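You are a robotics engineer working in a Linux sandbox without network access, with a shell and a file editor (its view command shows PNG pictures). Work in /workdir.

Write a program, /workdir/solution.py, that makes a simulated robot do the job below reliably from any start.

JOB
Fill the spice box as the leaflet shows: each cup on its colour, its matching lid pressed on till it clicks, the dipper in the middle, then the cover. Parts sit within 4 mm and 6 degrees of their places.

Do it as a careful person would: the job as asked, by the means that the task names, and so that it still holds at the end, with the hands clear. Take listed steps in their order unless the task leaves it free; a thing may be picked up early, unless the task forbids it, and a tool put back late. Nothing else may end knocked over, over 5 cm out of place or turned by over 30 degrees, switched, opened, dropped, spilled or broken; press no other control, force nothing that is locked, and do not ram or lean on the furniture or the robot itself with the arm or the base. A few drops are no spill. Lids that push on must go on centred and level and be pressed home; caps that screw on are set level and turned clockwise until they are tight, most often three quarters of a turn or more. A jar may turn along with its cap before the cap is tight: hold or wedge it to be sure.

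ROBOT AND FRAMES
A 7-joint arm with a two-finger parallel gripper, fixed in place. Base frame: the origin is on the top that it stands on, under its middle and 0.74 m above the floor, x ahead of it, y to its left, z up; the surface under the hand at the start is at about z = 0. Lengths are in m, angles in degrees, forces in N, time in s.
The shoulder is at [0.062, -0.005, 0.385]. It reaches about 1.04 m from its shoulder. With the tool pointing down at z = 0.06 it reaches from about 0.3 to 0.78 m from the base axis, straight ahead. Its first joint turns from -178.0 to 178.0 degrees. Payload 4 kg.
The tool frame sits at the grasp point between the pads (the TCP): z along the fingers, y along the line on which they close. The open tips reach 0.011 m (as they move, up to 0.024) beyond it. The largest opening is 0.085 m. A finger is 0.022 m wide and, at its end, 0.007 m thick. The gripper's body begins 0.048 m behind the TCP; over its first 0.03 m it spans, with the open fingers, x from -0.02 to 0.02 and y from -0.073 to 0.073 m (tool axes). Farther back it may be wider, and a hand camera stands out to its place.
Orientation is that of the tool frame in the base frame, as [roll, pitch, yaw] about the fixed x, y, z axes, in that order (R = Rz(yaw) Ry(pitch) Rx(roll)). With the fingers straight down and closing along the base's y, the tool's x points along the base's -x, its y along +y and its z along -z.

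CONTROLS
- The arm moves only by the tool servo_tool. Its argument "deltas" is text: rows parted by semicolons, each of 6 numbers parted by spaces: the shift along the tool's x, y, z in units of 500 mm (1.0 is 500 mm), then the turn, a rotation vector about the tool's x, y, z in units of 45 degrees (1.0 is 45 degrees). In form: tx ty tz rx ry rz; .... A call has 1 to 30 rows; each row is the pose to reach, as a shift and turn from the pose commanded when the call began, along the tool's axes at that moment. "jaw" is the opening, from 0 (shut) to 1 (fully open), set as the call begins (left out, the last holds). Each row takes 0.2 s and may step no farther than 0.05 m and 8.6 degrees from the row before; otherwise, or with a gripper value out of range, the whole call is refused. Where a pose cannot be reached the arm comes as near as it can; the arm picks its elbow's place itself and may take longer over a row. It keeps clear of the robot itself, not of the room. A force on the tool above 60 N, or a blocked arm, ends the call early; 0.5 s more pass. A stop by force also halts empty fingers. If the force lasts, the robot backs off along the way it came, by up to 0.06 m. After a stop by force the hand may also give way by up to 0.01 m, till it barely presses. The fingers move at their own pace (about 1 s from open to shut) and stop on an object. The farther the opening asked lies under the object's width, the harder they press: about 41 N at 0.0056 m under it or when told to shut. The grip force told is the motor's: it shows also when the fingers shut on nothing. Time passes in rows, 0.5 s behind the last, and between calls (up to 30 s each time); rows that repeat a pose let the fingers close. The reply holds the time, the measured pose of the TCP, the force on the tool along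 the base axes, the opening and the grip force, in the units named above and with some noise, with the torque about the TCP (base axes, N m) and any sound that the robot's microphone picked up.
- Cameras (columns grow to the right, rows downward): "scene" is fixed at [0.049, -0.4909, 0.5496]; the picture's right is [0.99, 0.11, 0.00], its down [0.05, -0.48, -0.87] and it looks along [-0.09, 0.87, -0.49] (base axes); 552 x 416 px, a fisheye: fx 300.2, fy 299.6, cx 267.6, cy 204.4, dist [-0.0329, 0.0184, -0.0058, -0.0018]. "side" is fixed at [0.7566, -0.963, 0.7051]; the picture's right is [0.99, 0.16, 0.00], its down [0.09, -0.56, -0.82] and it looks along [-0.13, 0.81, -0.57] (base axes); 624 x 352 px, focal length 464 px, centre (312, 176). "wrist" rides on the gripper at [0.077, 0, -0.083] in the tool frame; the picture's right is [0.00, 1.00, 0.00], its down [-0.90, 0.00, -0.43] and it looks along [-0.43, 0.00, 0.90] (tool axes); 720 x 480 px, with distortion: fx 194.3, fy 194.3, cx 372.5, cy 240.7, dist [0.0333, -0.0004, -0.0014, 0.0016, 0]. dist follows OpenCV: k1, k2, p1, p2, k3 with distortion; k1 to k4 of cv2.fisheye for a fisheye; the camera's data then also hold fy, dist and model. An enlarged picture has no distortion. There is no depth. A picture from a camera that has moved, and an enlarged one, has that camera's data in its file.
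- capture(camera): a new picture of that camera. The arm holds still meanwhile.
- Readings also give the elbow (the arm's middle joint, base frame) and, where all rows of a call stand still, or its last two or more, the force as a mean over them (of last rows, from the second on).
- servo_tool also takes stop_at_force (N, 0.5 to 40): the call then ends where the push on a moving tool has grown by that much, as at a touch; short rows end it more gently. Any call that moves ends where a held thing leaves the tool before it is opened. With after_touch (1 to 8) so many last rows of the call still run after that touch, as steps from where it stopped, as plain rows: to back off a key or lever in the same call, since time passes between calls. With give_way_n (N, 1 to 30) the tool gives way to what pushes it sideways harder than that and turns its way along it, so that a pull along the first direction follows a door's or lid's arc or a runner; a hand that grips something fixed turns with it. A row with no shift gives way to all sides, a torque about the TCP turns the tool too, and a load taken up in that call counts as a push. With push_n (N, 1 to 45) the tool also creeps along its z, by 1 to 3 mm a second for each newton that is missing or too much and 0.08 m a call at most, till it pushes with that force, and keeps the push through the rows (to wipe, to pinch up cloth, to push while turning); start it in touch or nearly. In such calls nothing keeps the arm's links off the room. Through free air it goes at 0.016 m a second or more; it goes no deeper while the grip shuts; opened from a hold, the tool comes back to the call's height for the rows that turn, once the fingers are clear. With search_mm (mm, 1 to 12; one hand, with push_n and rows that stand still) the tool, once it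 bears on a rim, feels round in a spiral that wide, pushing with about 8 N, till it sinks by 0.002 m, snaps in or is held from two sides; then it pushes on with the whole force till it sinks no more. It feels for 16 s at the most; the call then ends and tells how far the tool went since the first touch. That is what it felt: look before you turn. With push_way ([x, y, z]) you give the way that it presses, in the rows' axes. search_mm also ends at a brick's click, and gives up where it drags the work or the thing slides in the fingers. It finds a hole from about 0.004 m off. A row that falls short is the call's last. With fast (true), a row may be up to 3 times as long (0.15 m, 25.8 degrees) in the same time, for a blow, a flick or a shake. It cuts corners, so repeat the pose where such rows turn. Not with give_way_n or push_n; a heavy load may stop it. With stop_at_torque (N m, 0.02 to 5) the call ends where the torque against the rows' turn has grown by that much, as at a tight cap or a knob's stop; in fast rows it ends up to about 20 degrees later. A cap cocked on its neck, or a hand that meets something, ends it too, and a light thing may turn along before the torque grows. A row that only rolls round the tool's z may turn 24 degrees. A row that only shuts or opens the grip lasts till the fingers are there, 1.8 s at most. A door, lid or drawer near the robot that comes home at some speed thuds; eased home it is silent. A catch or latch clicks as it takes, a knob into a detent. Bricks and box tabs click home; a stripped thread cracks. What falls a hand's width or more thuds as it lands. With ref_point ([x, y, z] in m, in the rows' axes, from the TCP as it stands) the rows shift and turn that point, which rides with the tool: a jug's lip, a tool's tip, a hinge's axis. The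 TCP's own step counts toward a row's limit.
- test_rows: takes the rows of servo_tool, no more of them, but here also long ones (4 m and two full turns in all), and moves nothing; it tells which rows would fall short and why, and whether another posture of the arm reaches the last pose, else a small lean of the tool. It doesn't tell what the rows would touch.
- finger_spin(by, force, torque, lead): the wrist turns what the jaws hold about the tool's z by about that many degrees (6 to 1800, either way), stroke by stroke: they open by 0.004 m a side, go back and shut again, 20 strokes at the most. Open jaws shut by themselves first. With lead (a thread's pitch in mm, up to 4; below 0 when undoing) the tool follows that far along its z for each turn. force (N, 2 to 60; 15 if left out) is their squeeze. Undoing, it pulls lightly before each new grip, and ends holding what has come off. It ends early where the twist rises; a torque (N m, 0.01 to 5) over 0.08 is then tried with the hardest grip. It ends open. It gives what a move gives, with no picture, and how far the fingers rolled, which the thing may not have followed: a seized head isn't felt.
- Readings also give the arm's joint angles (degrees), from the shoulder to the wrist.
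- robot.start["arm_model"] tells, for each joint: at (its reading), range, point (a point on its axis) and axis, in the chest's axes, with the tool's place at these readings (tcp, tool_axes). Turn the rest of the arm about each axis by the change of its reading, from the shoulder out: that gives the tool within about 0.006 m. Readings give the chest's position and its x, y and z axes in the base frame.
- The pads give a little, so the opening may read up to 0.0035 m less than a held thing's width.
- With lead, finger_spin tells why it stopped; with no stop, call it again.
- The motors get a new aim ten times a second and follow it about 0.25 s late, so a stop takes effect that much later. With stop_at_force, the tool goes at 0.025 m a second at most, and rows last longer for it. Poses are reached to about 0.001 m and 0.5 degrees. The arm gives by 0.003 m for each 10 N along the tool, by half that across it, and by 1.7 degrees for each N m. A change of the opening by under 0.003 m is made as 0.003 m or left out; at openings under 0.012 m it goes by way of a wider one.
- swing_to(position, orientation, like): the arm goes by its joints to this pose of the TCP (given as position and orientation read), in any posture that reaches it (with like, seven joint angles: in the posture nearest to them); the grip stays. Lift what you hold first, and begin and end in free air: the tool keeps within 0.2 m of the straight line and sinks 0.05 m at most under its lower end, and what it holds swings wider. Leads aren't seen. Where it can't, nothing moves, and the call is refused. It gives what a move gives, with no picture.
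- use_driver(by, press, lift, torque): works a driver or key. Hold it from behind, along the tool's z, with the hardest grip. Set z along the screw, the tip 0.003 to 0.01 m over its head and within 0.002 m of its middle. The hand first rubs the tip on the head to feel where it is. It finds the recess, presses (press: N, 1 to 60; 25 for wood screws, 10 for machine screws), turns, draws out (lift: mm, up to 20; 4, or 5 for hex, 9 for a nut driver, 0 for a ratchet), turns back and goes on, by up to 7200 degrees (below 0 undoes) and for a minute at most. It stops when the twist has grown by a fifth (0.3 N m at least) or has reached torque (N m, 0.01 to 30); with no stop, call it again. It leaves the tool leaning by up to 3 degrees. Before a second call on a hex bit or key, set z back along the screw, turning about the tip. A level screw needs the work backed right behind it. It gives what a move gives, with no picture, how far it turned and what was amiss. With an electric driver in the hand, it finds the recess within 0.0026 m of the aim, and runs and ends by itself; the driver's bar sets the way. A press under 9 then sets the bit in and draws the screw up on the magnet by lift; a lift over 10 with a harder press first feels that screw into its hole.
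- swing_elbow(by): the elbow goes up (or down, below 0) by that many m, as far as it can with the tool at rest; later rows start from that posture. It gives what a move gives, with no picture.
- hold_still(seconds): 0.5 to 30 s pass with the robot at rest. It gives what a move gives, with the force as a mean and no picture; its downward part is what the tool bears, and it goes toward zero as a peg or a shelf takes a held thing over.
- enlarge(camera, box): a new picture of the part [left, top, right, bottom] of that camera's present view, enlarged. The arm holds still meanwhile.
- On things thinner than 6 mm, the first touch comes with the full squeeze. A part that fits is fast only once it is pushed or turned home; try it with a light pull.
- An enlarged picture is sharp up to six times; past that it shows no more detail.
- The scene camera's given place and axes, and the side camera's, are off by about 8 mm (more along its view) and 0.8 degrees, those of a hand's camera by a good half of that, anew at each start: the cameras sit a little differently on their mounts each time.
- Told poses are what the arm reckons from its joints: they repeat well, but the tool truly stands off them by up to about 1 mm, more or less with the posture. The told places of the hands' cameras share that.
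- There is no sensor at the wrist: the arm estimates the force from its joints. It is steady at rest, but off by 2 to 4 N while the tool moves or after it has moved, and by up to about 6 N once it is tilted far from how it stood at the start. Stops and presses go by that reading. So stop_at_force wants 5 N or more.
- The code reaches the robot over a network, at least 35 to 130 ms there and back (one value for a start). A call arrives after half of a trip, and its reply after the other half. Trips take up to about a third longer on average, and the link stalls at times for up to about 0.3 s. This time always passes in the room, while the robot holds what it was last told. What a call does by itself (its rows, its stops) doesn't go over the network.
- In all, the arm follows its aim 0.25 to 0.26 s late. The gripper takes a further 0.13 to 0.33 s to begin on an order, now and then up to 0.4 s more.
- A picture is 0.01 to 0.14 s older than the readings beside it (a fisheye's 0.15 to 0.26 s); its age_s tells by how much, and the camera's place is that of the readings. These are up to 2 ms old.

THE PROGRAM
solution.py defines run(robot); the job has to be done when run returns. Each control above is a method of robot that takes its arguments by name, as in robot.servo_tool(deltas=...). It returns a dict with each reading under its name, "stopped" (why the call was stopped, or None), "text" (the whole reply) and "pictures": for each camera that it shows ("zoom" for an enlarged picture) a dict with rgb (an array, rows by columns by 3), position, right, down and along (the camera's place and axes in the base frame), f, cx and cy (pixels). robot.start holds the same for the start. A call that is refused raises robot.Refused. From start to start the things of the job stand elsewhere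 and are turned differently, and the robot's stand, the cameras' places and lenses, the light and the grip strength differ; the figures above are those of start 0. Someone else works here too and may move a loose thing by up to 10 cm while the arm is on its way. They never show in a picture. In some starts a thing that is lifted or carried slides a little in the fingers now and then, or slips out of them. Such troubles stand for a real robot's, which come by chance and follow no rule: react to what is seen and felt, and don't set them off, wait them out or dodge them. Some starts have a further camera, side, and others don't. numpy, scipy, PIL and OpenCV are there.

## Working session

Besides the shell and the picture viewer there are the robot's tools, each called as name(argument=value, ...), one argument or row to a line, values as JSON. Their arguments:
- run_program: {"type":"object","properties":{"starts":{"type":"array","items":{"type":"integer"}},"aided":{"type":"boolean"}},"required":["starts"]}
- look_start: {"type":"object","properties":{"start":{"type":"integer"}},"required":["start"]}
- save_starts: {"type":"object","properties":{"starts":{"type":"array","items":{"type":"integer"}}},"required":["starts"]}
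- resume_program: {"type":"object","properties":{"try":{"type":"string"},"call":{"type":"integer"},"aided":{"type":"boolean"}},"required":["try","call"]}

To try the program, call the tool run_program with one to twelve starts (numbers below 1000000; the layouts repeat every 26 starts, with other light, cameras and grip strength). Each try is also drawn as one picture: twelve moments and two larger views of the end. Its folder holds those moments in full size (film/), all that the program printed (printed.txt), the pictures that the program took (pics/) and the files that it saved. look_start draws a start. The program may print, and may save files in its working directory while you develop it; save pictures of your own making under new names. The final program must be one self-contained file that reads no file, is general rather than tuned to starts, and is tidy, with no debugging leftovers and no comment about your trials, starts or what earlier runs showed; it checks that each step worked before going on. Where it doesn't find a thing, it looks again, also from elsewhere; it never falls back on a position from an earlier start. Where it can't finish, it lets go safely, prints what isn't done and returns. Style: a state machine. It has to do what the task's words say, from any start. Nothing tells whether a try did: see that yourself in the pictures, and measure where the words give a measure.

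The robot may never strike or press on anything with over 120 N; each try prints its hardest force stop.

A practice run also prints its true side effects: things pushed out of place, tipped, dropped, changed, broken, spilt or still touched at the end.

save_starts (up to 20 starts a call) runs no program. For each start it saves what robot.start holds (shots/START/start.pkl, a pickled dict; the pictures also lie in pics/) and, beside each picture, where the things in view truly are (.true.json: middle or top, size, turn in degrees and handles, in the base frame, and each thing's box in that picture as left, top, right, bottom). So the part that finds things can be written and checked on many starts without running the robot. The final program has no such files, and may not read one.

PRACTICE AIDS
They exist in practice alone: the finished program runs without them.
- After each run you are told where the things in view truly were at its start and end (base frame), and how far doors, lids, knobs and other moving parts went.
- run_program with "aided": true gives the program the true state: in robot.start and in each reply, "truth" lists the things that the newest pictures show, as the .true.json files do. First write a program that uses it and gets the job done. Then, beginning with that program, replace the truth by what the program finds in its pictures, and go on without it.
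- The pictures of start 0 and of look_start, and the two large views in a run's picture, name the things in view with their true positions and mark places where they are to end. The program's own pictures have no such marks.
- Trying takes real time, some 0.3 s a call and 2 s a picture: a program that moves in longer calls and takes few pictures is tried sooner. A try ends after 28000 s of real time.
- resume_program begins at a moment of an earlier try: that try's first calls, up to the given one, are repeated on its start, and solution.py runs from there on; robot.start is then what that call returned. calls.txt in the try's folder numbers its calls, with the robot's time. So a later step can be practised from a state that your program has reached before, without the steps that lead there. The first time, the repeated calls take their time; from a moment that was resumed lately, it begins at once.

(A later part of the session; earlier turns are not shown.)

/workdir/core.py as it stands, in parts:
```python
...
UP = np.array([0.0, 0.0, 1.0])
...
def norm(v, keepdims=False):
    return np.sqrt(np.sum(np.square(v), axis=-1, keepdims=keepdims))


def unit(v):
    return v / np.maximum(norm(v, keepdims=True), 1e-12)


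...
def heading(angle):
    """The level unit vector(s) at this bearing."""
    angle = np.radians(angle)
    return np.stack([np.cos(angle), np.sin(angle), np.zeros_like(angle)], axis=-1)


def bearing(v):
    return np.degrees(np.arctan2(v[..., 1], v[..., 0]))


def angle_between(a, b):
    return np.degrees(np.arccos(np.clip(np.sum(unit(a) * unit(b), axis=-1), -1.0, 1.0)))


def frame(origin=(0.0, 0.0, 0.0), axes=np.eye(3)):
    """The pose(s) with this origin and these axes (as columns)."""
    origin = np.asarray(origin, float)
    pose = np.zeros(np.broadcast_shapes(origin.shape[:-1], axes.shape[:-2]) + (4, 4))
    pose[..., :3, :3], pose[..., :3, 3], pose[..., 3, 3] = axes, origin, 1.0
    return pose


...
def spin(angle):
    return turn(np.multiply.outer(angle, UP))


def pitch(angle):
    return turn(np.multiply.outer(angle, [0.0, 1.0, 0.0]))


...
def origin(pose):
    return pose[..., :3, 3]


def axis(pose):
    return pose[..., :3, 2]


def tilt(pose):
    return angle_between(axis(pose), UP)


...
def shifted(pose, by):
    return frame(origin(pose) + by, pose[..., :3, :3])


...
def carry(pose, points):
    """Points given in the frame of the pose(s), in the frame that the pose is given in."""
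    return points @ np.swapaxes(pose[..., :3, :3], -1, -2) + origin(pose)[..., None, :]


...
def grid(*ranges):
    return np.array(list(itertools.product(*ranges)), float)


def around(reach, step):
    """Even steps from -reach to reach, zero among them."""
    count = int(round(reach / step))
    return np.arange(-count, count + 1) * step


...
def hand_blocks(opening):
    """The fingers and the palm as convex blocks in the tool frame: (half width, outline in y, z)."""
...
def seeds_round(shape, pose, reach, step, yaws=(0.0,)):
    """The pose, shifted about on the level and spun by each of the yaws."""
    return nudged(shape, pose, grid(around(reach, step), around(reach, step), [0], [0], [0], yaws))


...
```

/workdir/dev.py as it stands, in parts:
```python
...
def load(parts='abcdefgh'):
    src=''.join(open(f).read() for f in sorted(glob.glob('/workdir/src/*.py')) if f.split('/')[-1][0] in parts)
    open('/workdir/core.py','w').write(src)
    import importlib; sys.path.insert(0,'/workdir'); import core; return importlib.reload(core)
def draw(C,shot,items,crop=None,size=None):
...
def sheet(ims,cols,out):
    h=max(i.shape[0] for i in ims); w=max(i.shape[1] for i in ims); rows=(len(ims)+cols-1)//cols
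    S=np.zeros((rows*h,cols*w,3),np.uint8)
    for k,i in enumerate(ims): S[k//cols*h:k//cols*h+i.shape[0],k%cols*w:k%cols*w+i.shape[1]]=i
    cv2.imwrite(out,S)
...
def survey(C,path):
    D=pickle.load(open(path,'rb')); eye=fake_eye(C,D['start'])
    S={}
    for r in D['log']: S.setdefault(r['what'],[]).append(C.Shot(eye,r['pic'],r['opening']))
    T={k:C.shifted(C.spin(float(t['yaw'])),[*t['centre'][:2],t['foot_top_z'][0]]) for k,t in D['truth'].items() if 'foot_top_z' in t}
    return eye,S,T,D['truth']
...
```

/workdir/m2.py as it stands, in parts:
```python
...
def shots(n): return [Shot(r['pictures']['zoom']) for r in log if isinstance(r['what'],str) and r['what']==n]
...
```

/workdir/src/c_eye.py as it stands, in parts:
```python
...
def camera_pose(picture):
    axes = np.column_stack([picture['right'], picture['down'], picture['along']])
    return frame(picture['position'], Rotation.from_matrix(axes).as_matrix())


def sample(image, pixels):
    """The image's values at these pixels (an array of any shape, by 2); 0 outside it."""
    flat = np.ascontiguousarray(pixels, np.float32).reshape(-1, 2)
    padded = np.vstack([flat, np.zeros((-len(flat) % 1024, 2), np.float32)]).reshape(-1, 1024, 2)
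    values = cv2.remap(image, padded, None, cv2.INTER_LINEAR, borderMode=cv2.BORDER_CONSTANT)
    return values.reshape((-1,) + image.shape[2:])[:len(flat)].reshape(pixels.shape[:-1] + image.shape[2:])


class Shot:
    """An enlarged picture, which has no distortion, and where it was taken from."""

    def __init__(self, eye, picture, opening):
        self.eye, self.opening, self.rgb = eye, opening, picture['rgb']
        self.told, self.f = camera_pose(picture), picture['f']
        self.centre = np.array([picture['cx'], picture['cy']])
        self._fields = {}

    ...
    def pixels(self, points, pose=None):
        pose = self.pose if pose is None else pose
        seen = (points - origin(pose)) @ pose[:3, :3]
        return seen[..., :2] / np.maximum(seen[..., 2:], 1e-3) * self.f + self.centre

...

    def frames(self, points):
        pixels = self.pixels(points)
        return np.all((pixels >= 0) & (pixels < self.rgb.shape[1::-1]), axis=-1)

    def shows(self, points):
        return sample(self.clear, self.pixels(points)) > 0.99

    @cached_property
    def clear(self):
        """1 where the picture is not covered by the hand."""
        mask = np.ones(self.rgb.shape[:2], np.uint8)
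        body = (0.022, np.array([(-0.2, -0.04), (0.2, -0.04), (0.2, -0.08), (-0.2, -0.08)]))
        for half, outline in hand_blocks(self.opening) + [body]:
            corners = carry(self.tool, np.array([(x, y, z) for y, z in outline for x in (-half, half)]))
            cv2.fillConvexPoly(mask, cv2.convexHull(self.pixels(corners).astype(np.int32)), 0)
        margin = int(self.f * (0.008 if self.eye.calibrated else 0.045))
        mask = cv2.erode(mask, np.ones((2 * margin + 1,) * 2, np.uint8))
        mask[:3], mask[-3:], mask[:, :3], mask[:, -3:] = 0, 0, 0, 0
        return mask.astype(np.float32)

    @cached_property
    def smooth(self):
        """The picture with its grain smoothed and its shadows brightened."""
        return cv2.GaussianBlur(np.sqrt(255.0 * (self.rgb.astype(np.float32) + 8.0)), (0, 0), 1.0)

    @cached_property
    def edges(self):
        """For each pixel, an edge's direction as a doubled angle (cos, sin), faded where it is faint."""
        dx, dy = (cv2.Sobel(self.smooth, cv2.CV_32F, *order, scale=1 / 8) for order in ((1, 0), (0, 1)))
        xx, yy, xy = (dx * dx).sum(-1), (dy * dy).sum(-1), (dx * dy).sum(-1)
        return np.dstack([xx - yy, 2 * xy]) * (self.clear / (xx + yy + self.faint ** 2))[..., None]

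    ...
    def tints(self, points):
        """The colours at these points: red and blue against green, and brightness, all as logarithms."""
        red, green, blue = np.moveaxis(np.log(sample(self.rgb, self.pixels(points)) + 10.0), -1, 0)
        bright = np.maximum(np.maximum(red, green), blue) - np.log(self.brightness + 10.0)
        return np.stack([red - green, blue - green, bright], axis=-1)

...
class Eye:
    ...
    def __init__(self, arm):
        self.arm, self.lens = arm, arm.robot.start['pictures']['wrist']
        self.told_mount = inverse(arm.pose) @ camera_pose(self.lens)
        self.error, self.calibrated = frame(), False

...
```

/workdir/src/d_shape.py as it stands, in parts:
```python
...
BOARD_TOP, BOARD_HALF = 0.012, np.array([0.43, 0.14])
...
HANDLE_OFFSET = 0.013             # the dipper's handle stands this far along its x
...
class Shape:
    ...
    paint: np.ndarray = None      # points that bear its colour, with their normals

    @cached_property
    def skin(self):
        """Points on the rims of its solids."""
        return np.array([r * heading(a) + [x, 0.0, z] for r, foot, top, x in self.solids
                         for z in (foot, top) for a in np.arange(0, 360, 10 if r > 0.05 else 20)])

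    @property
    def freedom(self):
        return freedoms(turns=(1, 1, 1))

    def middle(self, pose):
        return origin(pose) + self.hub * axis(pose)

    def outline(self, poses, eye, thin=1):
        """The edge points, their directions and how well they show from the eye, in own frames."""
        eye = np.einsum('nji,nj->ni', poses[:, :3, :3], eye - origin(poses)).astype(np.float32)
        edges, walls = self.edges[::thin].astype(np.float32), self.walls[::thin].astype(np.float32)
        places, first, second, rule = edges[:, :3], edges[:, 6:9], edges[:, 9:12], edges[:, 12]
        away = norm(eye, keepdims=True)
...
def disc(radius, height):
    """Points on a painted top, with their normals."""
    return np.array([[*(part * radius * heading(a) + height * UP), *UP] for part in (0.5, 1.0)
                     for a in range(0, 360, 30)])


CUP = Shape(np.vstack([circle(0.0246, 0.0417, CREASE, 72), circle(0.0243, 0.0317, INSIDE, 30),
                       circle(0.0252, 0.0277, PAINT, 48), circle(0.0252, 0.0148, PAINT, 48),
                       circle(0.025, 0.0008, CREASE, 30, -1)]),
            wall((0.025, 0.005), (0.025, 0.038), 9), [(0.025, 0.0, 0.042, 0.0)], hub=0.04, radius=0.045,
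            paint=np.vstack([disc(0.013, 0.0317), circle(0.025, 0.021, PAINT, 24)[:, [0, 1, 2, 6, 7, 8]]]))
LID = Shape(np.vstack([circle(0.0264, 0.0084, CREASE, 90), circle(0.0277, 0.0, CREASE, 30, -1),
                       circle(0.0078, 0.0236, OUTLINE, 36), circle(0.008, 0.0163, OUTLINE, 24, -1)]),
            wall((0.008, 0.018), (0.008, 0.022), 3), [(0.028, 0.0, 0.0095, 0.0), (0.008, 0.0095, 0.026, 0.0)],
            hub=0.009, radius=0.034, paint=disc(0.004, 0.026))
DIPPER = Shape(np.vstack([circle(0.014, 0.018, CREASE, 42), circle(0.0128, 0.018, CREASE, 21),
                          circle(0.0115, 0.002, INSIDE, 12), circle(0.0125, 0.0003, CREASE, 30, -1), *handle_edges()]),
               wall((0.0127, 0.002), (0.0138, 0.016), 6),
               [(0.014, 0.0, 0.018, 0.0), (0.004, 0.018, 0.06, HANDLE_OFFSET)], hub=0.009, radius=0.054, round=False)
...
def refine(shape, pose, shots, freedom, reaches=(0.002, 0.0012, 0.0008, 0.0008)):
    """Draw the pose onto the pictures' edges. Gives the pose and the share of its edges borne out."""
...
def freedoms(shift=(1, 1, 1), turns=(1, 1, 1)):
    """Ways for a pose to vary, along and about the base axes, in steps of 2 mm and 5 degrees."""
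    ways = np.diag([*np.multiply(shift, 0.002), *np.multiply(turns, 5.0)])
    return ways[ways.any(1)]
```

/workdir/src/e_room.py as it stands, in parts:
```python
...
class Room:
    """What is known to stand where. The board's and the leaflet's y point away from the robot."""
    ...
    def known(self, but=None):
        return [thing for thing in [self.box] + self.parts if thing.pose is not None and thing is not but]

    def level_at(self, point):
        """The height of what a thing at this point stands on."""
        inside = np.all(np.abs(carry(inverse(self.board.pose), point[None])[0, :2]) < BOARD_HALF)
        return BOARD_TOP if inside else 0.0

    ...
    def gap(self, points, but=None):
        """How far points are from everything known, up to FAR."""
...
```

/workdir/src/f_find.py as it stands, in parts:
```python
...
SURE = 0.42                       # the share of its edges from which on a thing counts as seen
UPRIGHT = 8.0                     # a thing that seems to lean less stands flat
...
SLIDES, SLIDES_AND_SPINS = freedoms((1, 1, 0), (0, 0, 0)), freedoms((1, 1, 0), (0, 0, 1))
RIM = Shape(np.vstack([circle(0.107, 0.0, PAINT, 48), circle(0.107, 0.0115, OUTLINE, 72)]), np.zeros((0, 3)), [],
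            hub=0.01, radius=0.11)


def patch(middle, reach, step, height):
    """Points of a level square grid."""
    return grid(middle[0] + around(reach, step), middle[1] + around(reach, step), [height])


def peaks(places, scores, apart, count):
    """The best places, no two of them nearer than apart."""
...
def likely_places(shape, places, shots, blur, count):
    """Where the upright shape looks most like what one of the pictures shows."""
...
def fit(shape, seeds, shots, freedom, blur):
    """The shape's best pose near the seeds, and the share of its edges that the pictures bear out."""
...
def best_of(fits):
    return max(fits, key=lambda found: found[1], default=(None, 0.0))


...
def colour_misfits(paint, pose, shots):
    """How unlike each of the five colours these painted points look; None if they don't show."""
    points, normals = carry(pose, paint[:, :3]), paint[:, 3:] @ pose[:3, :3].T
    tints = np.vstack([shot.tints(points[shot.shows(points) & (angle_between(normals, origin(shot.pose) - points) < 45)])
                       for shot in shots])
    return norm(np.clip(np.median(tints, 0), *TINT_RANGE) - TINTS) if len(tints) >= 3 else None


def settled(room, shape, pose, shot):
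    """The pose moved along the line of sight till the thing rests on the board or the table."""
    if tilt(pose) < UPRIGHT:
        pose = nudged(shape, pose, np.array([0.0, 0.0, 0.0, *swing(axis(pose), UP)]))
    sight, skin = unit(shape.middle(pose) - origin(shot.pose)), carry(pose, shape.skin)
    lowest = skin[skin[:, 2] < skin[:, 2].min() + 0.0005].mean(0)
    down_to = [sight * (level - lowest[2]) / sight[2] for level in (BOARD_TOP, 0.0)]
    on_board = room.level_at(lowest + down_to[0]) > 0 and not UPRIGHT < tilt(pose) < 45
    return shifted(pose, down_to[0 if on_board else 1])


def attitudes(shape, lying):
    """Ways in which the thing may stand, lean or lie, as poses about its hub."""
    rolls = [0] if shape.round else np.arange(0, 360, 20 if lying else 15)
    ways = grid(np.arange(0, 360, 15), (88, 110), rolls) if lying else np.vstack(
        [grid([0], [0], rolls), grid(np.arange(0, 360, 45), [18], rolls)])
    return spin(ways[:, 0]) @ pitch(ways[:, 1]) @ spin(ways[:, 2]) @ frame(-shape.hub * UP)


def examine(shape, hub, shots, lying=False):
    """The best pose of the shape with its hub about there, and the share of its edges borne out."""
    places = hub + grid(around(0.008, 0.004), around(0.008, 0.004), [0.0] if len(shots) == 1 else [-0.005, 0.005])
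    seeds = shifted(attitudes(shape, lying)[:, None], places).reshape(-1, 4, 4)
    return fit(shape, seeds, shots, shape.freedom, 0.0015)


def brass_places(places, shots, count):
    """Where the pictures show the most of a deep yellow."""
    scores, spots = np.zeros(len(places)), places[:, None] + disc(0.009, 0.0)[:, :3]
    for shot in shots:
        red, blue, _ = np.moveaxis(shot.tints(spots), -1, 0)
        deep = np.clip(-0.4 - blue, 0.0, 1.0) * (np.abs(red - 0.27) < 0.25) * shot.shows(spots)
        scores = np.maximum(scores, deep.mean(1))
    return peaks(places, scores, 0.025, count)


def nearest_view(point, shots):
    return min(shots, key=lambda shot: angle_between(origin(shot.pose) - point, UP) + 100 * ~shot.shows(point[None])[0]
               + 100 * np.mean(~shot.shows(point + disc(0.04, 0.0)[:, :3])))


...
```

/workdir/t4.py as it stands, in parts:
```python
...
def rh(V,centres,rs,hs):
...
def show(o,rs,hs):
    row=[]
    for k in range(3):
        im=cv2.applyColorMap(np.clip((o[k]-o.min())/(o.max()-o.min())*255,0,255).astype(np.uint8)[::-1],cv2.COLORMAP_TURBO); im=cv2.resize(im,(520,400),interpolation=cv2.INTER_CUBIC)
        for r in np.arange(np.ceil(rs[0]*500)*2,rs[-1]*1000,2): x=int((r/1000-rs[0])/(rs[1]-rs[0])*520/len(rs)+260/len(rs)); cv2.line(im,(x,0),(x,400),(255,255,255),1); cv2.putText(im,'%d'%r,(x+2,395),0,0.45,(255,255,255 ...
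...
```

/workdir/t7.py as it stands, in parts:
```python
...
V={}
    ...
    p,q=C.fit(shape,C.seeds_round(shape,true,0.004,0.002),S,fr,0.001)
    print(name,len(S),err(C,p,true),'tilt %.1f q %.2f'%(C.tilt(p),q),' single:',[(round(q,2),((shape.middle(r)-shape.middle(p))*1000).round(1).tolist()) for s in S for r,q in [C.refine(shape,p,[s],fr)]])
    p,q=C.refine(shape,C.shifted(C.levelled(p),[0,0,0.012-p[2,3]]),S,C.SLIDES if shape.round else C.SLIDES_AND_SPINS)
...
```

```bash
cd /workdir; sed -i 's/np.zeros((-len(flat) % 1024, 2), np.float32)/np.zeros((1024 - len(flat) % 1024, 2), np.float32)/' src/c_eye.py; python t9.py
```

```text
runs/009_start0/survey.pkl
   cup 0.7s 0.74 carda 1 t0/0 gre0.2 | 0.68 chill 9 t16/0 red0.3 | XX 0.66 yello 4 t17/0 whi0.0 | 0.64 salt  2 t0/0 whi0.1 | 0.75 turme 1 t0/0 yel0.1 | XX 0.57 black 8 t29/0 whi0.0 | 0.70 peppe 9 t10/0 bla0.0 | XX 0.44 red k 10 t34/0  | XX 0.68 white 3 t11/0 whi0.1 | XX 0.62 red k 5 t10/0 bla0.3
   lid 0.5s 0.79 green 2 t0/0 gre0.2 | 0.81 yello 1 t0/0 yel0.1 | 0.76 red k 1 t0/0 red0.2 | XX 0.61 turme 12 t0/0 yel0.1 | 0.81 black 1 t0/0 bla0.2 | XX 0.43 turme 9 t28/0 yel0.1 | XX 0.65 chill 23 t0/0 red0.3 | XX 0.67 carda 8 t8/0 gre0.2 | XX 0.48 salt  17 t15/0 whi0.0 | XX 0.67 peppe 10 t0/0 bla0.0 | 0.76 white 0 t0/0 whi0.1
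   dipper 1.1s XX 0.34 turme 36 t99/0  | XX 0.33 turme 12 t0/0  | XX 0.34 yello 44 t93/0 
runs/009_start1/survey.pkl
   cup 0.7s 0.69 turme 10 t15/0 yel0.1 | 0.70 chill 7 t13/0 red0.3 | XX 0.71 white 4 t15/0 whi0.1 | 0.69 peppe 2 t0/0 bla0.1 | XX 0.51 yello 8 t9/0 whi0.1 | XX 0.59 black 5 t15/0 whi0.1 | 0.61 salt  9 t11/0 whi0.1 | 0.69 carda 9 t8/0 gre0.3 | XX 0.67 green 9 t0/0 bla0.3 | XX 0.68 red k 2 t11/0 whi0.3 | XX 0.43 green 9 t0/0 bla0.3
   lid 0.5s 0.78 yello 1 t0/0 yel0.1 | 0.78 black 1 t0/0 bla0.1 | 0.77 green 1 t0/0 gre0.2 | XX 0.64 turme 13 t0/0 yel0.1 | 0.77 white 2 t0/0 whi0.1 | XX 0.42 turme 9 t25/0 yel0.1 | 0.80 red k 0 t0/0 red0.1 | XX 0.66 peppe 10 t0/0 bla0.1 | XX 0.41 salt  12 t21/0 whi0.1 | XX 0.66 chill 9 t0/0 red0.3 | XX 0.64 carda 9 t0/0 gre0.2
   dipper 1.2s XX 0.32 turme 6 t23/0 
runs/009_start15/survey.pkl
   cup 0.7s 0.67 turme 1 t0/0 yel0.0 | 0.69 chill 6 t14/0 red0.4 | XX 0.57 yello 5 t25/0 whi0.0 | 0.74 carda 1 t0/0 gre0.2 | XX 0.68 white 2 t16/0 bla0.3 | 0.70 peppe 9 t15/0 bla0.1 | XX 0.64 red k 8 t0/0 bla0.2 | XX 0.52 black 20 t22/0 whi0.0 | 0.66 salt  0 t0/0 whi0.2 | XX 0.59 green 4 t23/0 whi0.0 | XX 0.60 black 13 t10/0 whi0.4
   lid 0.5s 0.82 yello 2 t0/0 yel0.1 | 0.76 black 2 t0/0 bla0.1 | XX 0.33 turme 11 t26/0 yel0.1 | 0.77 red k 1 t0/0 red0.3 | XX 0.35 carda 14 t18/0 gre0.3 | 0.76 green 1 t0/0 gre0.1 | XX 0.67 chill 11 t0/0 red0.4 | 0.73 white 1 t0/0 whi0.2 | XX 0.65 carda 10 t0/0 gre0.2 | XX 0.67 peppe 12 t0/0 bla0.0
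   dipper 1.2s XX 0.33 peppe 39 t103/0  | XX 0.34 turme 30 t80/0  | XX 0.33 turme 37 t98/0 
runs/009_start6/survey.pkl
   cup 0.7s 0.43 turme 12 t10/0 yel0.0 | XX 0.65 yello 3 t14/0 whi0.0 | 0.73 chill 0 t0/0 red0.3 | XX 0.62 black 13 t20/19 whi0.1 | 0.63 carda 9 t21/0 gre0.3 | XX 0.68 red k 3 t12/0 bla0.4 | 0.70 peppe 9 t17/0 bla0.1 | XX 0.54 white 7 t18/19 whi0.1 | XX 0.59 green 4 t21/0 bla0.3 | 0.64 salt  1 t0/0 whi0.1
   lid 0.5s XX 0.38 turme 9 t34/0 yel0.0 | 0.80 yello 0 t0/0 yel0.1 | 0.76 black 1 t20/19 bla0.2 | 0.79 red k 0 t0/0 red0.3 | 0.83 green 1 t0/0 gre0.3 | XX 0.64 carda 11 t0/0 gre0.3 | XX 0.66 chill 13 t20/0 red0.3 | 0.74 white 0 t19/19 whi0.1 | XX 0.47 turme 11 t23/0 yel0.1 | XX 0.66 peppe 13 t0/0 bla0.1 | XX 0.41 peppe 8 t39/0 bla0.0 | XX 0.54 salt  10 t25/0 whi0.2
   dipper 1.2s XX 0.34 turme 10 t19/0 
runs/009_start9/survey.pkl
   cup 0.7s 0.59 turme 10 t15/0 yel0.1 | 0.65 chill 8 t21/0 red0.3 | 0.63 carda 4 t11/0 gre0.2 | XX 0.53 black 6 t27/0 whi0.0 | XX 0.56 yello 7 t35/0 whi0.1 | 0.68 salt  1 t0/0 whi0.1 | XX 0.67 red k 2 t10/0 whi0.4 | 0.72 peppe 1 t0/0 bla0.1 | XX 0.42 green 12 t0/0 whi0.1 | XX 0.58 white 10 t26/19 whi0.2 | XX 0.55 green 7 t32/0 whi0.1
   lid 0.5s XX 0.62 turme 13 t0/0 yel0.1 | XX 0.63 carda 14 t0/0 gre0.2 | XX 0.64 chill 10 t0/0 red0.3 | 0.78 black 1 t0/0 bla0.3 | 0.81 yello 1 t0/0 yel0.1 | 0.84 red k 1 t0/0 red0.1 | 0.82 green 1 t0/0 gre0.3 | XX 0.34 turme 9 t38/0 yel0.2 | XX 0.51 salt  14 t20/0 whi0.1 | 0.77 white 1 t18/19 whi0.0 | XX 0.67 peppe 11 t0/0 bla0.1 | XX 0.34 peppe 12 t34/0 bla0.1
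   dipper 1.1s 
```

```bash
cd /workdir; python - <<'E'
s=open('/workdir/src/f_find.py').read()
a=s.index('def settled(')
s=s[:a]+'''def settled(room, shape, pose, shot):
    """The pose moved along the line of sight till the thing rests on the board or the table."""
    sight, skin = unit(shape.middle(pose) - origin(shot.pose)), carry(pose, shape.skin)
    lowest = skin[skin[:, 2] < skin[:, 2].min() + 0.0005].mean(0)
    level = 0.0 if UPRIGHT < tilt(pose) < 45 else room.level_at(lowest)
    return shifted(pose, sight * (level - lowest[2]) / sight[2])


def examine(room, shape, hub, shots, reach=0.008, lying=False):
    """The shape with its hub about there: standing if it fits so, else leaning or lying. Gives pose, share."""
    places = patch(hub, reach, 0.003 if reach < 0.01 else 0.004, hub[2])
    rolls = [0.0] if shape.round else np.arange(0, 360, 15)

    def seeds(yaws, lean, places):
        ways = grid(yaws, [lean], rolls)
        attitudes = spin(ways[:, 0]) @ pitch(ways[:, 1]) @ spin(ways[:, 2]) @ frame(-shape.hub * UP)
        return shifted(attitudes[:, None], places).reshape(-1, 4, 4)

    level = room.level_at(hub) + shape.hub - hub[2]
    sight = unit(hub - origin(shots[0].pose))
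    standing = fit(shape, seeds([0], 0, places + sight * level / sight[2]), shots, SLIDES_AND_SPINS, 0.0015)
    ways = [([yaw], 18) for yaw in range(0, 360, 60)]
    ways += [(yaw + around(15, 15), lean) for yaw in range(0, 360, 45) for lean in (88, 110) if lying]
    pose, share = best_of(fit(shape, seeds(*way, places), shots, freedoms(), 0.0015) for way in ways)
    if standing[1] > share - 0.05:
        return standing
    return (pose if len(shots) > 1 else settled(room, shape, pose, shots[0])), share


def is_lid(pose, shots):
    return refine(KNOB, pose, shots, SLIDES * 0.1, reaches=(0.001,))[1] > 0.3


def brass_places(places, shots, count):
    """Where the pictures show the most of a deep yellow."""
    scores, spots = np.zeros(len(places)), places[:, None] + disc(0.009, 0.0)[:, :3]
    for shot in shots:
        red, blue, _ = np.moveaxis(shot.tints(spots), -1, 0)
        deep = np.clip(-0.4 - blue, 0.0, 1.0) * (np.abs(red - 0.27) < 0.25) * shot.shows(spots)
        scores = np.maximum(scores, deep.mean(1))
    return peaks(places, scores, 0.025, count)


def plainest_view(point, shots):
    """The picture that shows all round the point, and is the nearest to looking from a little aside."""
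    return min(shots, key=lambda shot: abs(angle_between(origin(shot.pose) - point, UP) - 20)
               + 200 * np.mean(~shot.shows(point + disc(0.045, 0.0)[:, :3])))


def spot(room, shape, places, shots):
    """All that looks like this shape round the places on the table: a list of (pose, share, shot)."""
    places = places + BOARD_TOP / 2 * UP
    if shape is DIPPER:
        hubs = brass_places(places + shape.hub * UP, shots, 4)
    else:
        hubs = [place + shape.hub * UP for place in likely_places(shape, places, shots, 0.003, 12)]
    found = []
    for hub in hubs:
        shot = plainest_view(hub, shots)
        pose, share = examine(room, shape, hub, [shot], lying=shape is DIPPER)
        if share > SURE and (shape is not LID or is_lid(pose, [shot])):
            found.append((pose, share, shot))
    return sorted(found, key=lambda one: -one[1])


def take_stock(room, things, places, shots):
    """Seek these cups, lids and the dipper round the places, and note where they are, or that they aren't."""
    for thing in things:
        thing.pose = None
    for shape in (LID, CUP, DIPPER):
        wanted, seen = [thing for thing in things if thing.shape is shape], []
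        free = places[room.gap(places + 0.03 * UP) > 0.006]
        for pose, share, shot in spot(room, shape, free, shots) if wanted else []:
            misfits = np.zeros(5) if shape is DIPPER else colour_misfits(shape.paint, pose, [shot])
            others = [other.middle for other in room.known()] + [shape.middle(other) for other, _ in seen]
            if misfits is not None and all(norm((shape.middle(pose) - other)[:2]) > 0.033 for other in others):
                seen.append((pose, [misfits[thing.colour or 0] - share for thing in wanted]))
        costs = np.minimum(np.reshape([cost for _, cost in seen], (len(seen), len(wanted))), 0.0)
        for row, column in zip(*linear_sum_assignment(costs)):
            if costs[row, column] < 0:
                wanted[column].pose = seen[row][0]


'''
s=s.replace("def patch(","""KNOB = Shape(LID.edges[LID.edges[:, 2] > 0.02], LID.walls, [], hub=0.024, radius=0.012)


def patch(""",1).replace("radius=0.11)\n\n\nKNOB","radius=0.11)\nKNOB")
open('/workdir/src/f_find.py','w').write(s)
s=open('/workdir/src/d_shape.py').read()
s=s.replace('''    @property
    def freedom(self):
        return freedoms(turns=(1, 1, 1))

''','')
open('/workdir/src/d_shape.py','w').write(s)
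s=open('/workdir/src/e_room.py').read()
s=s.replace("[0, :2]) < BOARD_HALF)","[0, :2]) < BOARD_HALF + 0.006)")
open('/workdir/src/e_room.py','w').write(s)
E
cat >> dev.py <<'E'
NAMES={'yellow cup':'turmeric cup','red cup':'chilli cup','white cup':'salt cup','green cup':'cardamom cup','black cup':'pepper cup','dipper':'brass dipper','cover':'spice box cover','box':'spice box',**{f'{c} lid':f'{c} knobbed lid' for c in('yellow','red','white','green','black')}}
def centre(C,t): return C.origin(t.pose)+C.axis(t.pose)*max(s[2] for s in t.shape.solids)/2
E
cat > t9.py <<'E'
from dev import *
C=load('abcdef'); np.set_printoptions(precision=2,suppress=True,legacy='1.25',linewidth=200); ims=[]; cal=pickle.load(open('cal.pkl','rb'))
sp=C.spot
def spot(room,shape,*a):
    r=sp(room,shape,*a); print('     ',[round(x[1],2) for x in r]); return r
C.spot=spot
for f in sorted(glob.glob('runs/009*/survey.pkl')):
    eye,S,T,TT=survey(C,f); eye.error,box=cal[f]; eye.calibrated=True
    room=C.Room(); room.box.pose=box; room.board.pose=T['pale work board']; room.leaflet.pose=T['spice box leaflet']; room.cover.pose=T['spice box cover']
    places=C.carry(room.board.pose,C.grid(np.arange(-0.62,0.1,0.004),np.arange(-0.3,0.3,0.004),[0.])); t=time.time()
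    C.take_stock(room,room.parts[:-1],places,S['tile'])
    print(f,'%.1fs'%(time.time()-t),' | '.join(p.name+(' NONE' if p.pose is None else ' %.0f t%.0f/%d'%(1000*C.norm(centre(C,p)-TT[NAMES[p.name]]['centre']),C.tilt(p.pose),TT[NAMES[p.name]]['tilt'])) for p in room.parts[:-1]),room.dipper.pose is not None and (round(C.bearing(room.dipper.pose[:3,0])),TT['brass dipper']['yaw']))
    c=np.array(TT['brass dipper']['centre']); s=C.plainest_view(c,S['tile'])
    ims.append(draw(C,s,[(C.DIPPER,room.dipper.pose,(255,0,255))] if room.dipper.pose is not None else [],(c,0.06),300))
sheet(ims,5,'v/a.png')
E
python t9.py
```

```text
      [0.81, 0.8, 0.79, 0.73, 0.71]
      [0.76, 0.75, 0.71, 0.68, 0.64, 0.62, 0.59, 0.56, 0.47, 0.44]
      [0.51]
runs/009_start0/survey.pkl 7.8s yellow cup 2 t2/0 | red cup 12 t1/0 | white cup 1 t0/0 | green cup 2 t3/0 | black cup 9 t12/0 | yellow lid 2 t1/0 | red lid 1 t0/0 | white lid 0 t0/0 | green lid 2 t1/0 | black lid 1 t0/0 | dipper 2 t0/0 (-32, -30.0)
      [0.84, 0.79, 0.77, 0.77, 0.76]
      [0.74, 0.72, 0.72, 0.69, 0.69, 0.63, 0.61, 0.61, 0.6, 0.59, 0.56]
      [0.5]
runs/009_start1/survey.pkl 6.8s yellow cup 2 t2/0 | red cup 3 t6/0 | white cup 1 t0/0 | green cup 11 t3/0 | black cup 9 t11/0 | yellow lid 1 t0/0 | red lid 0 t0/0 | white lid 2 t0/0 | green lid 2 t0/0 | black lid 1 t0/0 | dipper 2 t8/0 (-127, 57.0)
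      [0.82, 0.82, 0.76, 0.74, 0.71]
      [0.73, 0.73, 0.72, 0.7, 0.68, 0.66, 0.64, 0.64, 0.6, 0.56, 0.53, 0.45]
      []
runs/009_start15/survey.pkl 6.9s yellow cup 1 t0/0 | red cup 1 t2/0 | white cup 0 t0/0 | green cup 0 t0/0 | black cup 1 t0/0 | yellow lid 2 t0/0 | red lid 0 t0/0 | white lid 1 t0/0 | green lid 2 t0/0 | black lid 1 t0/0 | dipper NONE False
      [0.83, 0.8, 0.78, 0.77, 0.74]
      [0.76, 0.75, 0.69, 0.68, 0.64, 0.62, 0.62, 0.61, 0.6, 0.55, 0.47]
      []
runs/009_start6/survey.pkl 6.6s yellow cup 1 t0/0 | red cup 2 t4/0 | white cup 1 t0/0 | green cup 1 t2/0 | black cup 1 t0/0 | yellow lid 1 t2/0 | red lid 1 t0/0 | white lid 1 t19/19 | green lid 1 t1/0 | black lid 1 t20/19 | dipper NONE False
      [0.83, 0.82, 0.8, 0.78, 0.77]
      [0.78, 0.76, 0.73, 0.73, 0.69, 0.66, 0.63, 0.57, 0.56, 0.42]
      []
runs/009_start9/survey.pkl 6.8s yellow cup 1 t2/0 | red cup 2 t1/0 | white cup 1 t0/0 | green cup 1 t0/0 | black cup 2 t3/0 | yellow lid 1 t0/0 | red lid 1 t0/0 | white lid 1 t18/19 | green lid 1 t0/0 | black lid 1 t0/0 | dipper NONE False
```

```bash
cd /workdir; cp v/a.png v/b.png; cat > t10.py <<'E'
import sys; sys.argv=sys.argv[:1]
exec(open('t7.py').read().replace("    print(name","    0 and print(name"))
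cal=pickle.load(open('cal.pkl','rb')); W={C.CUP:[],C.LID:[]}
for f in sorted(glob.glob('runs/009*/survey.pkl')):
    eye,S,T,TT=survey(C,f); eye.error,box=cal[f]; eye.calibrated=True
    for n,t in TT.items():
        sh=C.CUP if n.endswith(' cup') else C.LID if 'knobbed lid' in n and t['size'][0]<0.07 else None
        if sh is None or t['tilt']>0: continue
        for s in S['tile']:
            if s.shows(C.carry(T[n],sh.skin)).all():
                p,q=C.fit(sh,C.seeds_round(sh,T[n],0.003,0.001),[s],C.SLIDES,0.001); W[sh].append((s,p))
for VV,rs,hs in((W[C.CUP],np.arange(0.021,0.028,0.0001),np.arange(-0.003,0.046,0.0005)),(V[C.CUP],np.arange(0.021,0.028,0.0001),np.arange(-0.003,0.046,0.0005))):
    ims+=show(rh(VV,[np.zeros(3)],rs,hs),rs,hs)
sheet(ims,3,'v/a.png'); b=cv2.imread('v/b.png'); a=cv2.imread('v/a.png'); cv2.imwrite('v/a.png',np.vstack([a,cv2.copyMakeBorder(b,0,0,0,a.shape[1]-b.shape[1],0)]))
E
python t10.py
```

```text
[ 2.2 -2.4  6.1] [ 0.13  0.02 -0.06] [ 0.405  -0.0222  0.012 ]
```

View /workdir/v/a.png

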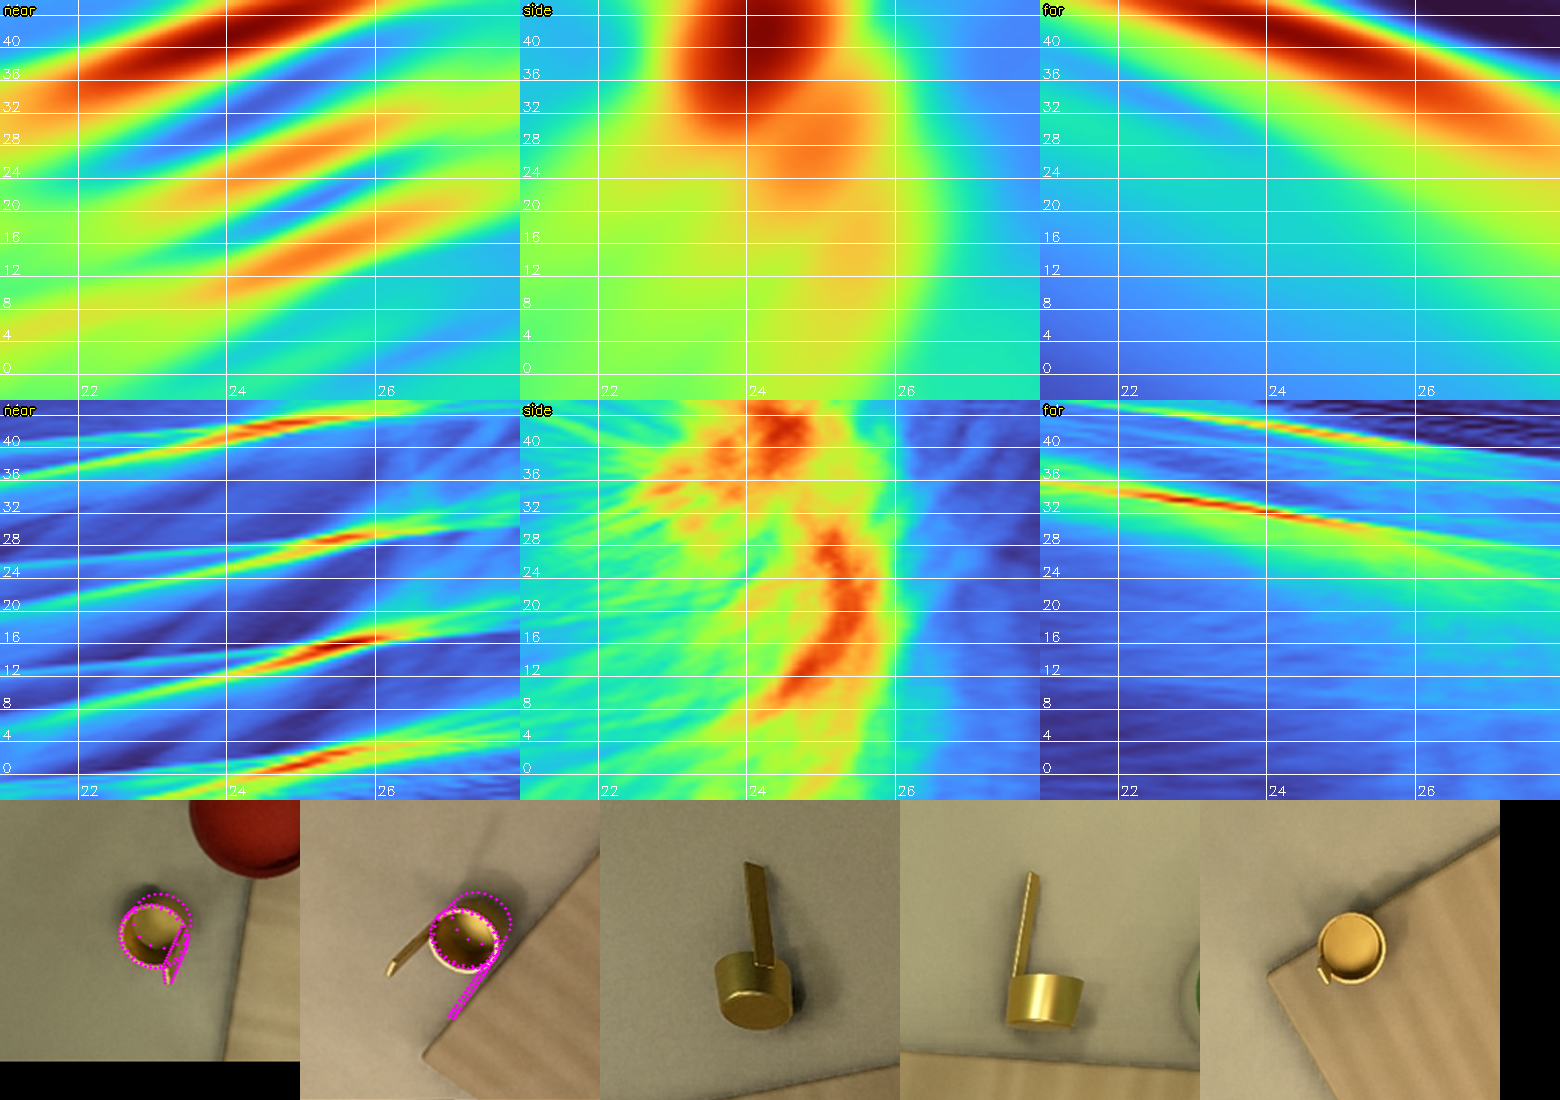

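```bash
cd /workdir; cat > t9.py <<'E'
from dev import *
C=load('abcdef'); np.set_printoptions(precision=2,suppress=True,legacy='1.25',linewidth=200); ims=[]; cal=pickle.load(open('cal.pkl','rb')); im2=[]
for f in sorted(glob.glob('runs/009*/survey.pkl')):
    eye,S,T,TT=survey(C,f); eye.error,box=cal[f]; eye.calibrated=True
    room=C.Room(); room.box.pose=box; room.board.pose=T['pale work board']; room.leaflet.pose=T['spice box leaflet']; room.cover.pose=T['spice box cover']
    for p in room.cups+room.lids: p.pose=T[NAMES[p.name]]
    places=C.carry(room.board.pose,C.grid(np.arange(-0.62,0.1,0.004),np.arange(-0.3,0.3,0.004),[0.])); t=time.time()
    free = places[room.gap(places + 0.03 * C.UP) > 0.006]
    c=np.array(TT['brass dipper']['centre']); s=C.plainest_view(c,S['tile'])
    H=C.brass_places(free+0.015*C.UP,S['tile'],6); print(f,[int(1000*C.norm((h-c)[:2])) for h in H])
    tt=s.tints(C.patch(c,0.06,0.0004,c[2])).reshape(301,301,3); im2.append(cv2.applyColorMap(np.clip(-tt[:300,:300,1]*170,0,255).astype(np.uint8),cv2.COLORMAP_TURBO))
    h=min(H,key=lambda h:C.norm(h-c)); p,q=C.examine(room,C.DIPPER,h,[s],lying=True); print(q,C.tilt(p))
    ims.append(draw(C,s,[(C.DIPPER,p,(255,0,255))],(c,0.045),300))
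sheet(ims+im2,5,'v/a.png')
E
python t9.py
```

```text
runs/009_start0/survey.pkl [334, 5, 338, 133, 361, 313]
0.5102074372216374 0.0
runs/009_start1/survey.pkl [329, 356, 4, 355, 335, 203]
0.5001653778955717 7.7353216325679295
runs/009_start15/survey.pkl [386, 402, 407, 14, 418, 375]
0.6307913683375718 113.32815262308972
runs/009_start6/survey.pkl [364, 360, 380, 337, 21, 332]
0.6286892327732573 94.18146359088422
runs/009_start9/survey.pkl [305, 331, 341, 322, 10, 156]
0.5866165401492219 0.0
```

View /workdir/v/a.png

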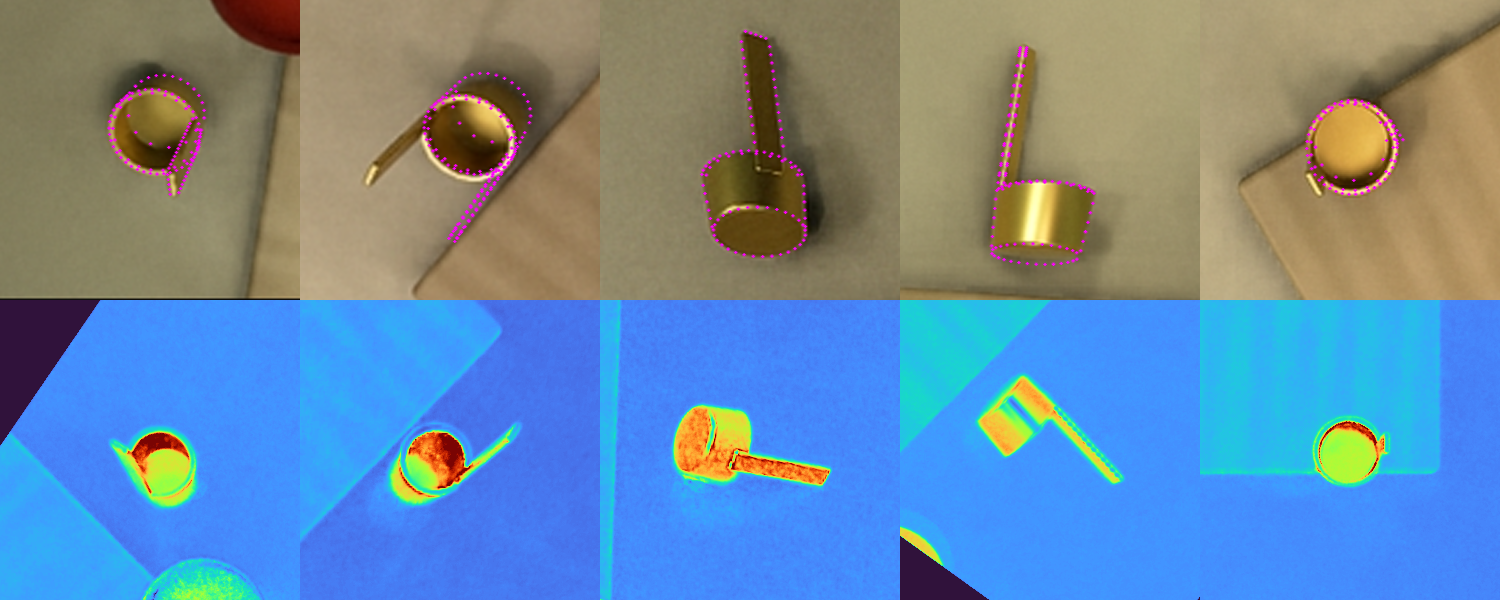

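```bash
cd /workdir; python - <<'E'
s=open('/workdir/src/c_eye.py').read()
a=s.index('    def __init__(self, eye, picture, opening):'); b=s.index('    @property\n    def pose')
s=s[:a]+'''    def __init__(self, eye, picture, opening, covers=()):
        self.eye, self.picture, self.opening, self.covers = eye, picture, opening, list(covers)
        self.rgb, self.told, self.f = picture['rgb'], camera_pose(picture), picture['f']
        self.centre = np.array([picture['cx'], picture['cy']])
        self._fields = {}

    def without(self, things):
        """The same picture, but for where these things cover it."""
        bodies = [carry(thing.pose, body) for thing in things for body in thing.shape.bodies]
        return Shot(self.eye, self.picture, self.opening, self.covers + bodies)

'''+s[b:]
a=s.index('        """1 where the picture is not covered'); b=s.index('        margin = int(')
s=s[:a]+'''        """1 where the picture is not covered by the hand or by other things."""
        mask = np.ones(self.rgb.shape[:2], np.uint8)
        blocks = hand_blocks(self.opening) + [(0.022, grid([-0.2, 0.2], [-0.04, -0.08]))]
        hand = [carry(self.tool, np.array([(x, y, z) for y, z in outline for x in (-half, half)]))
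                for half, outline in blocks]
        for body in hand + self.covers:
            if np.all((body - origin(self.pose)) @ axis(self.pose) > 0.005):
                cv2.fillConvexPoly(mask, cv2.convexHull(self.pixels(body).astype(np.int32)), 0)
'''+s[b:]
s=s.replace("return sample(self.clear, self.pixels(points)) > 0.99","return self.frames(points) & (sample(self.clear, self.pixels(points)) > 0.99)")
open('/workdir/src/c_eye.py','w').write(s)

s=open('/workdir/src/d_shape.py').read()
a=s.index('    @cached_property\n    def skin'); b=s.index('    def middle(')
s=s[:a]+'''    @cached_property
    def bodies(self):
        """For each of its solids, points on the rims."""
        return [np.array([r * heading(a) + [x, 0.0, z] for z in (foot, top)
                          for a in np.arange(0, 360, 10 if r > 0.05 else 20)]) for r, foot, top, x in self.solids]

    @cached_property
    def skin(self):
        return np.vstack(self.bodies)

'''+s[b:]
open('/workdir/src/d_shape.py','w').write(s)

s=open('/workdir/src/f_find.py').read()
a=s.index('def examine('); b=s.index('def is_lid')
s=s[:a]+'''def brass(points, shot):
    """From 0 to 1, how deep a yellow the picture shows at these points."""
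    red, blue, _ = np.moveaxis(shot.tints(points), -1, 0)
    return np.clip((-0.45 - blue) / 0.4, 0.0, 1.0) * (np.abs(red - 0.27) < 0.25) * shot.shows(points)


def examine(room, shape, hub, shots, level=None, reach=0.009):
    """The shape with its hub about there: standing on the level if it fits so, else leaning or lying.

    Gives its pose and the share of its edges that the pictures bear out.
    """
    places = patch(hub, reach, 0.003, hub[2])

    def attempt(yaws, lean, rolls, places, freedom):
        ways = grid(yaws, [lean], rolls)
        attitudes = spin(ways[:, 0]) @ pitch(ways[:, 1]) @ spin(ways[:, 2]) @ frame(-shape.hub * UP)
        pose, share = fit(shape, shifted(attitudes[:, None], places).reshape(-1, 4, 4), shots, freedom, 0.0015)
        if shape is DIPPER:
            handle = carry(pose, grid([HANDLE_OFFSET], [-0.001, 0.001], np.linspace(0.025, 0.058, 12)))
            share *= 0.7 + 0.3 * np.mean([brass(handle, shot) for shot in shots])
        return pose, share

    rolls = np.zeros(1) if shape.round else np.arange(0, 360, 10)
    sight = hub - origin(shots[-1].pose)
    level = room.level_at(hub) if level is None else level
    on_level = places + sight * (level + shape.hub - hub[2]) / sight[2]
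    standing = best_of(attempt([0], 0, some, on_level, SLIDES_AND_SPINS)
                       for some in np.array_split(rolls, min(len(rolls), 9)))
    ways = [([0], 0)] + [([yaw], 18) for yaw in range(0, 360, 60)]
    ways += [(yaw + around(15, 15), lean) for yaw in range(0, 360, 45) for lean in (88, 110) if shape is DIPPER]
    pose, share = best_of(attempt(*way, rolls[::2], places[::1 if shape.round else 2], freedoms()) for way in ways)
    if standing[1] > share - (0.05 if tilt(pose) > UPRIGHT else 0.15):
        return standing
    return (pose if len(shots) > 1 else settled(room, shape, pose, shots[0])), share


'''+s[b:]
a=s.index('def brass_places'); b=s.index('def plainest_view')
s=s[:a]+s[b:]
s=s.replace('''        hubs = brass_places(places + shape.hub * UP, shots, 4)
''','''        spots = places[:, None] + disc(0.009, shape.hub)[:, :3]
        scores = np.max([brass(spots, shot.without(room.known())).mean(1) for shot in shots], axis=0)
        hubs = peaks(places + shape.hub * UP, scores - 0.3, 0.025, 4)
''').replace(", [shot], lying=shape is DIPPER)",", [shot])")
s=s.replace('''    level = 0.0 if UPRIGHT < tilt(pose) < 45 else room.level_at(lowest)''','''    level = 0.0 if UPRIGHT < tilt(pose) < 45 else room.level_at(shape.middle(pose))''')
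s=s.replace('''    lowest = skin[skin[:, 2] < skin[:, 2].min() + 0.0005].mean(0)
''','').replace("(level - lowest[2]) / sight[2])","(level - skin[:, 2].min()) / sight[2])")
s=s.replace("if share > SURE and (shape is not LID","if share > SURE - 0.05 and (shape is not LID")
open('/workdir/src/f_find.py','w').write(s)
E
cat > t9.py <<'E'
from dev import *
C=load('abcdef'); np.set_printoptions(precision=2,suppress=True,legacy='1.25',linewidth=200); ims=[]; cal=pickle.load(open('cal.pkl','rb'))
sp=C.spot
def spot(room,shape,*a):
    r=sp(room,shape,*a); shape is C.DIPPER and print('     ',[round(x[1],2) for x in r]); return r
C.spot=spot
for f in sorted(glob.glob('runs/009*/survey.pkl')):
    eye,S,T,TT=survey(C,f); eye.error,box=cal[f]; eye.calibrated=True
    room=C.Room(); room.box.pose=box; room.board.pose=T['pale work board']; room.leaflet.pose=T['spice box leaflet']; room.cover.pose=T['spice box cover']
    places=C.carry(room.board.pose,C.grid(np.arange(-0.62,0.1,0.004),np.arange(-0.3,0.3,0.004),[0.])); t=time.time()
    C.take_stock(room,room.parts[:-1],places,S['tile'])
    print(f,'%.1fs'%(time.time()-t),' | '.join(p.name+(' NONE' if p.pose is None else ' %.0f t%.0f/%d'%(1000*C.norm(centre(C,p)-TT[NAMES[p.name]]['centre']),C.tilt(p.pose),TT[NAMES[p.name]]['tilt'])) for p in room.parts[:-1]),room.dipper.pose is not None and (round(C.bearing(room.dipper.pose[:3,0])),TT['brass dipper']['yaw']))
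E
python t9.py
```

```text
      [0.46]
runs/009_start0/survey.pkl 5.4s yellow cup 1 t0/0 | red cup 1 t0/0 | white cup 1 t0/0 | green cup 1 t0/0 | black cup 9 t12/0 | yellow lid 3 t0/0 | red lid 1 t0/0 | white lid 0 t0/0 | green lid 2 t0/0 | black lid 1 t0/0 | dipper 1 t0/0 (8, -30.0)
      [0.51]
runs/009_start1/survey.pkl 5.8s yellow cup 2 t0/0 | red cup 4 t6/0 | white cup 1 t0/0 | green cup 1 t0/0 | black cup 9 t11/0 | yellow lid 1 t0/0 | red lid 0 t0/0 | white lid 2 t0/0 | green lid 2 t0/0 | black lid 1 t0/0 | dipper 2 t0/0 (59, 57.0)
      [0.62]
runs/009_start15/survey.pkl 7.1s yellow cup 1 t0/0 | red cup 1 t0/0 | white cup 0 t0/0 | green cup 0 t0/0 | black cup 1 t0/0 | yellow lid 2 t0/0 | red lid 0 t0/0 | white lid 1 t0/0 | green lid 2 t0/0 | black lid 1 t0/0 | dipper 1 t113/113 (19, 21.0)
      [0.56]
runs/009_start6/survey.pkl 5.8s yellow cup 1 t0/0 | red cup 1 t0/0 | white cup 1 t0/0 | green cup 1 t0/0 | black cup 1 t0/0 | yellow lid 1 t0/0 | red lid 1 t0/0 | white lid 1 t19/19 | green lid 0 t0/0 | black lid 1 t20/19 | dipper 1 t89/88 (131, 131.0)
      [0.57]
runs/009_start9/survey.pkl 5.0s yellow cup 1 t2/0 | red cup 2 t1/0 | white cup 1 t0/0 | green cup 1 t0/0 | black cup 1 t0/0 | yellow lid 1 t0/0 | red lid 1 t0/0 | white lid 1 t18/19 | green lid 1 t0/0 | black lid 1 t0/0 | dipper 1 t0/0 (32, 90.0)
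```

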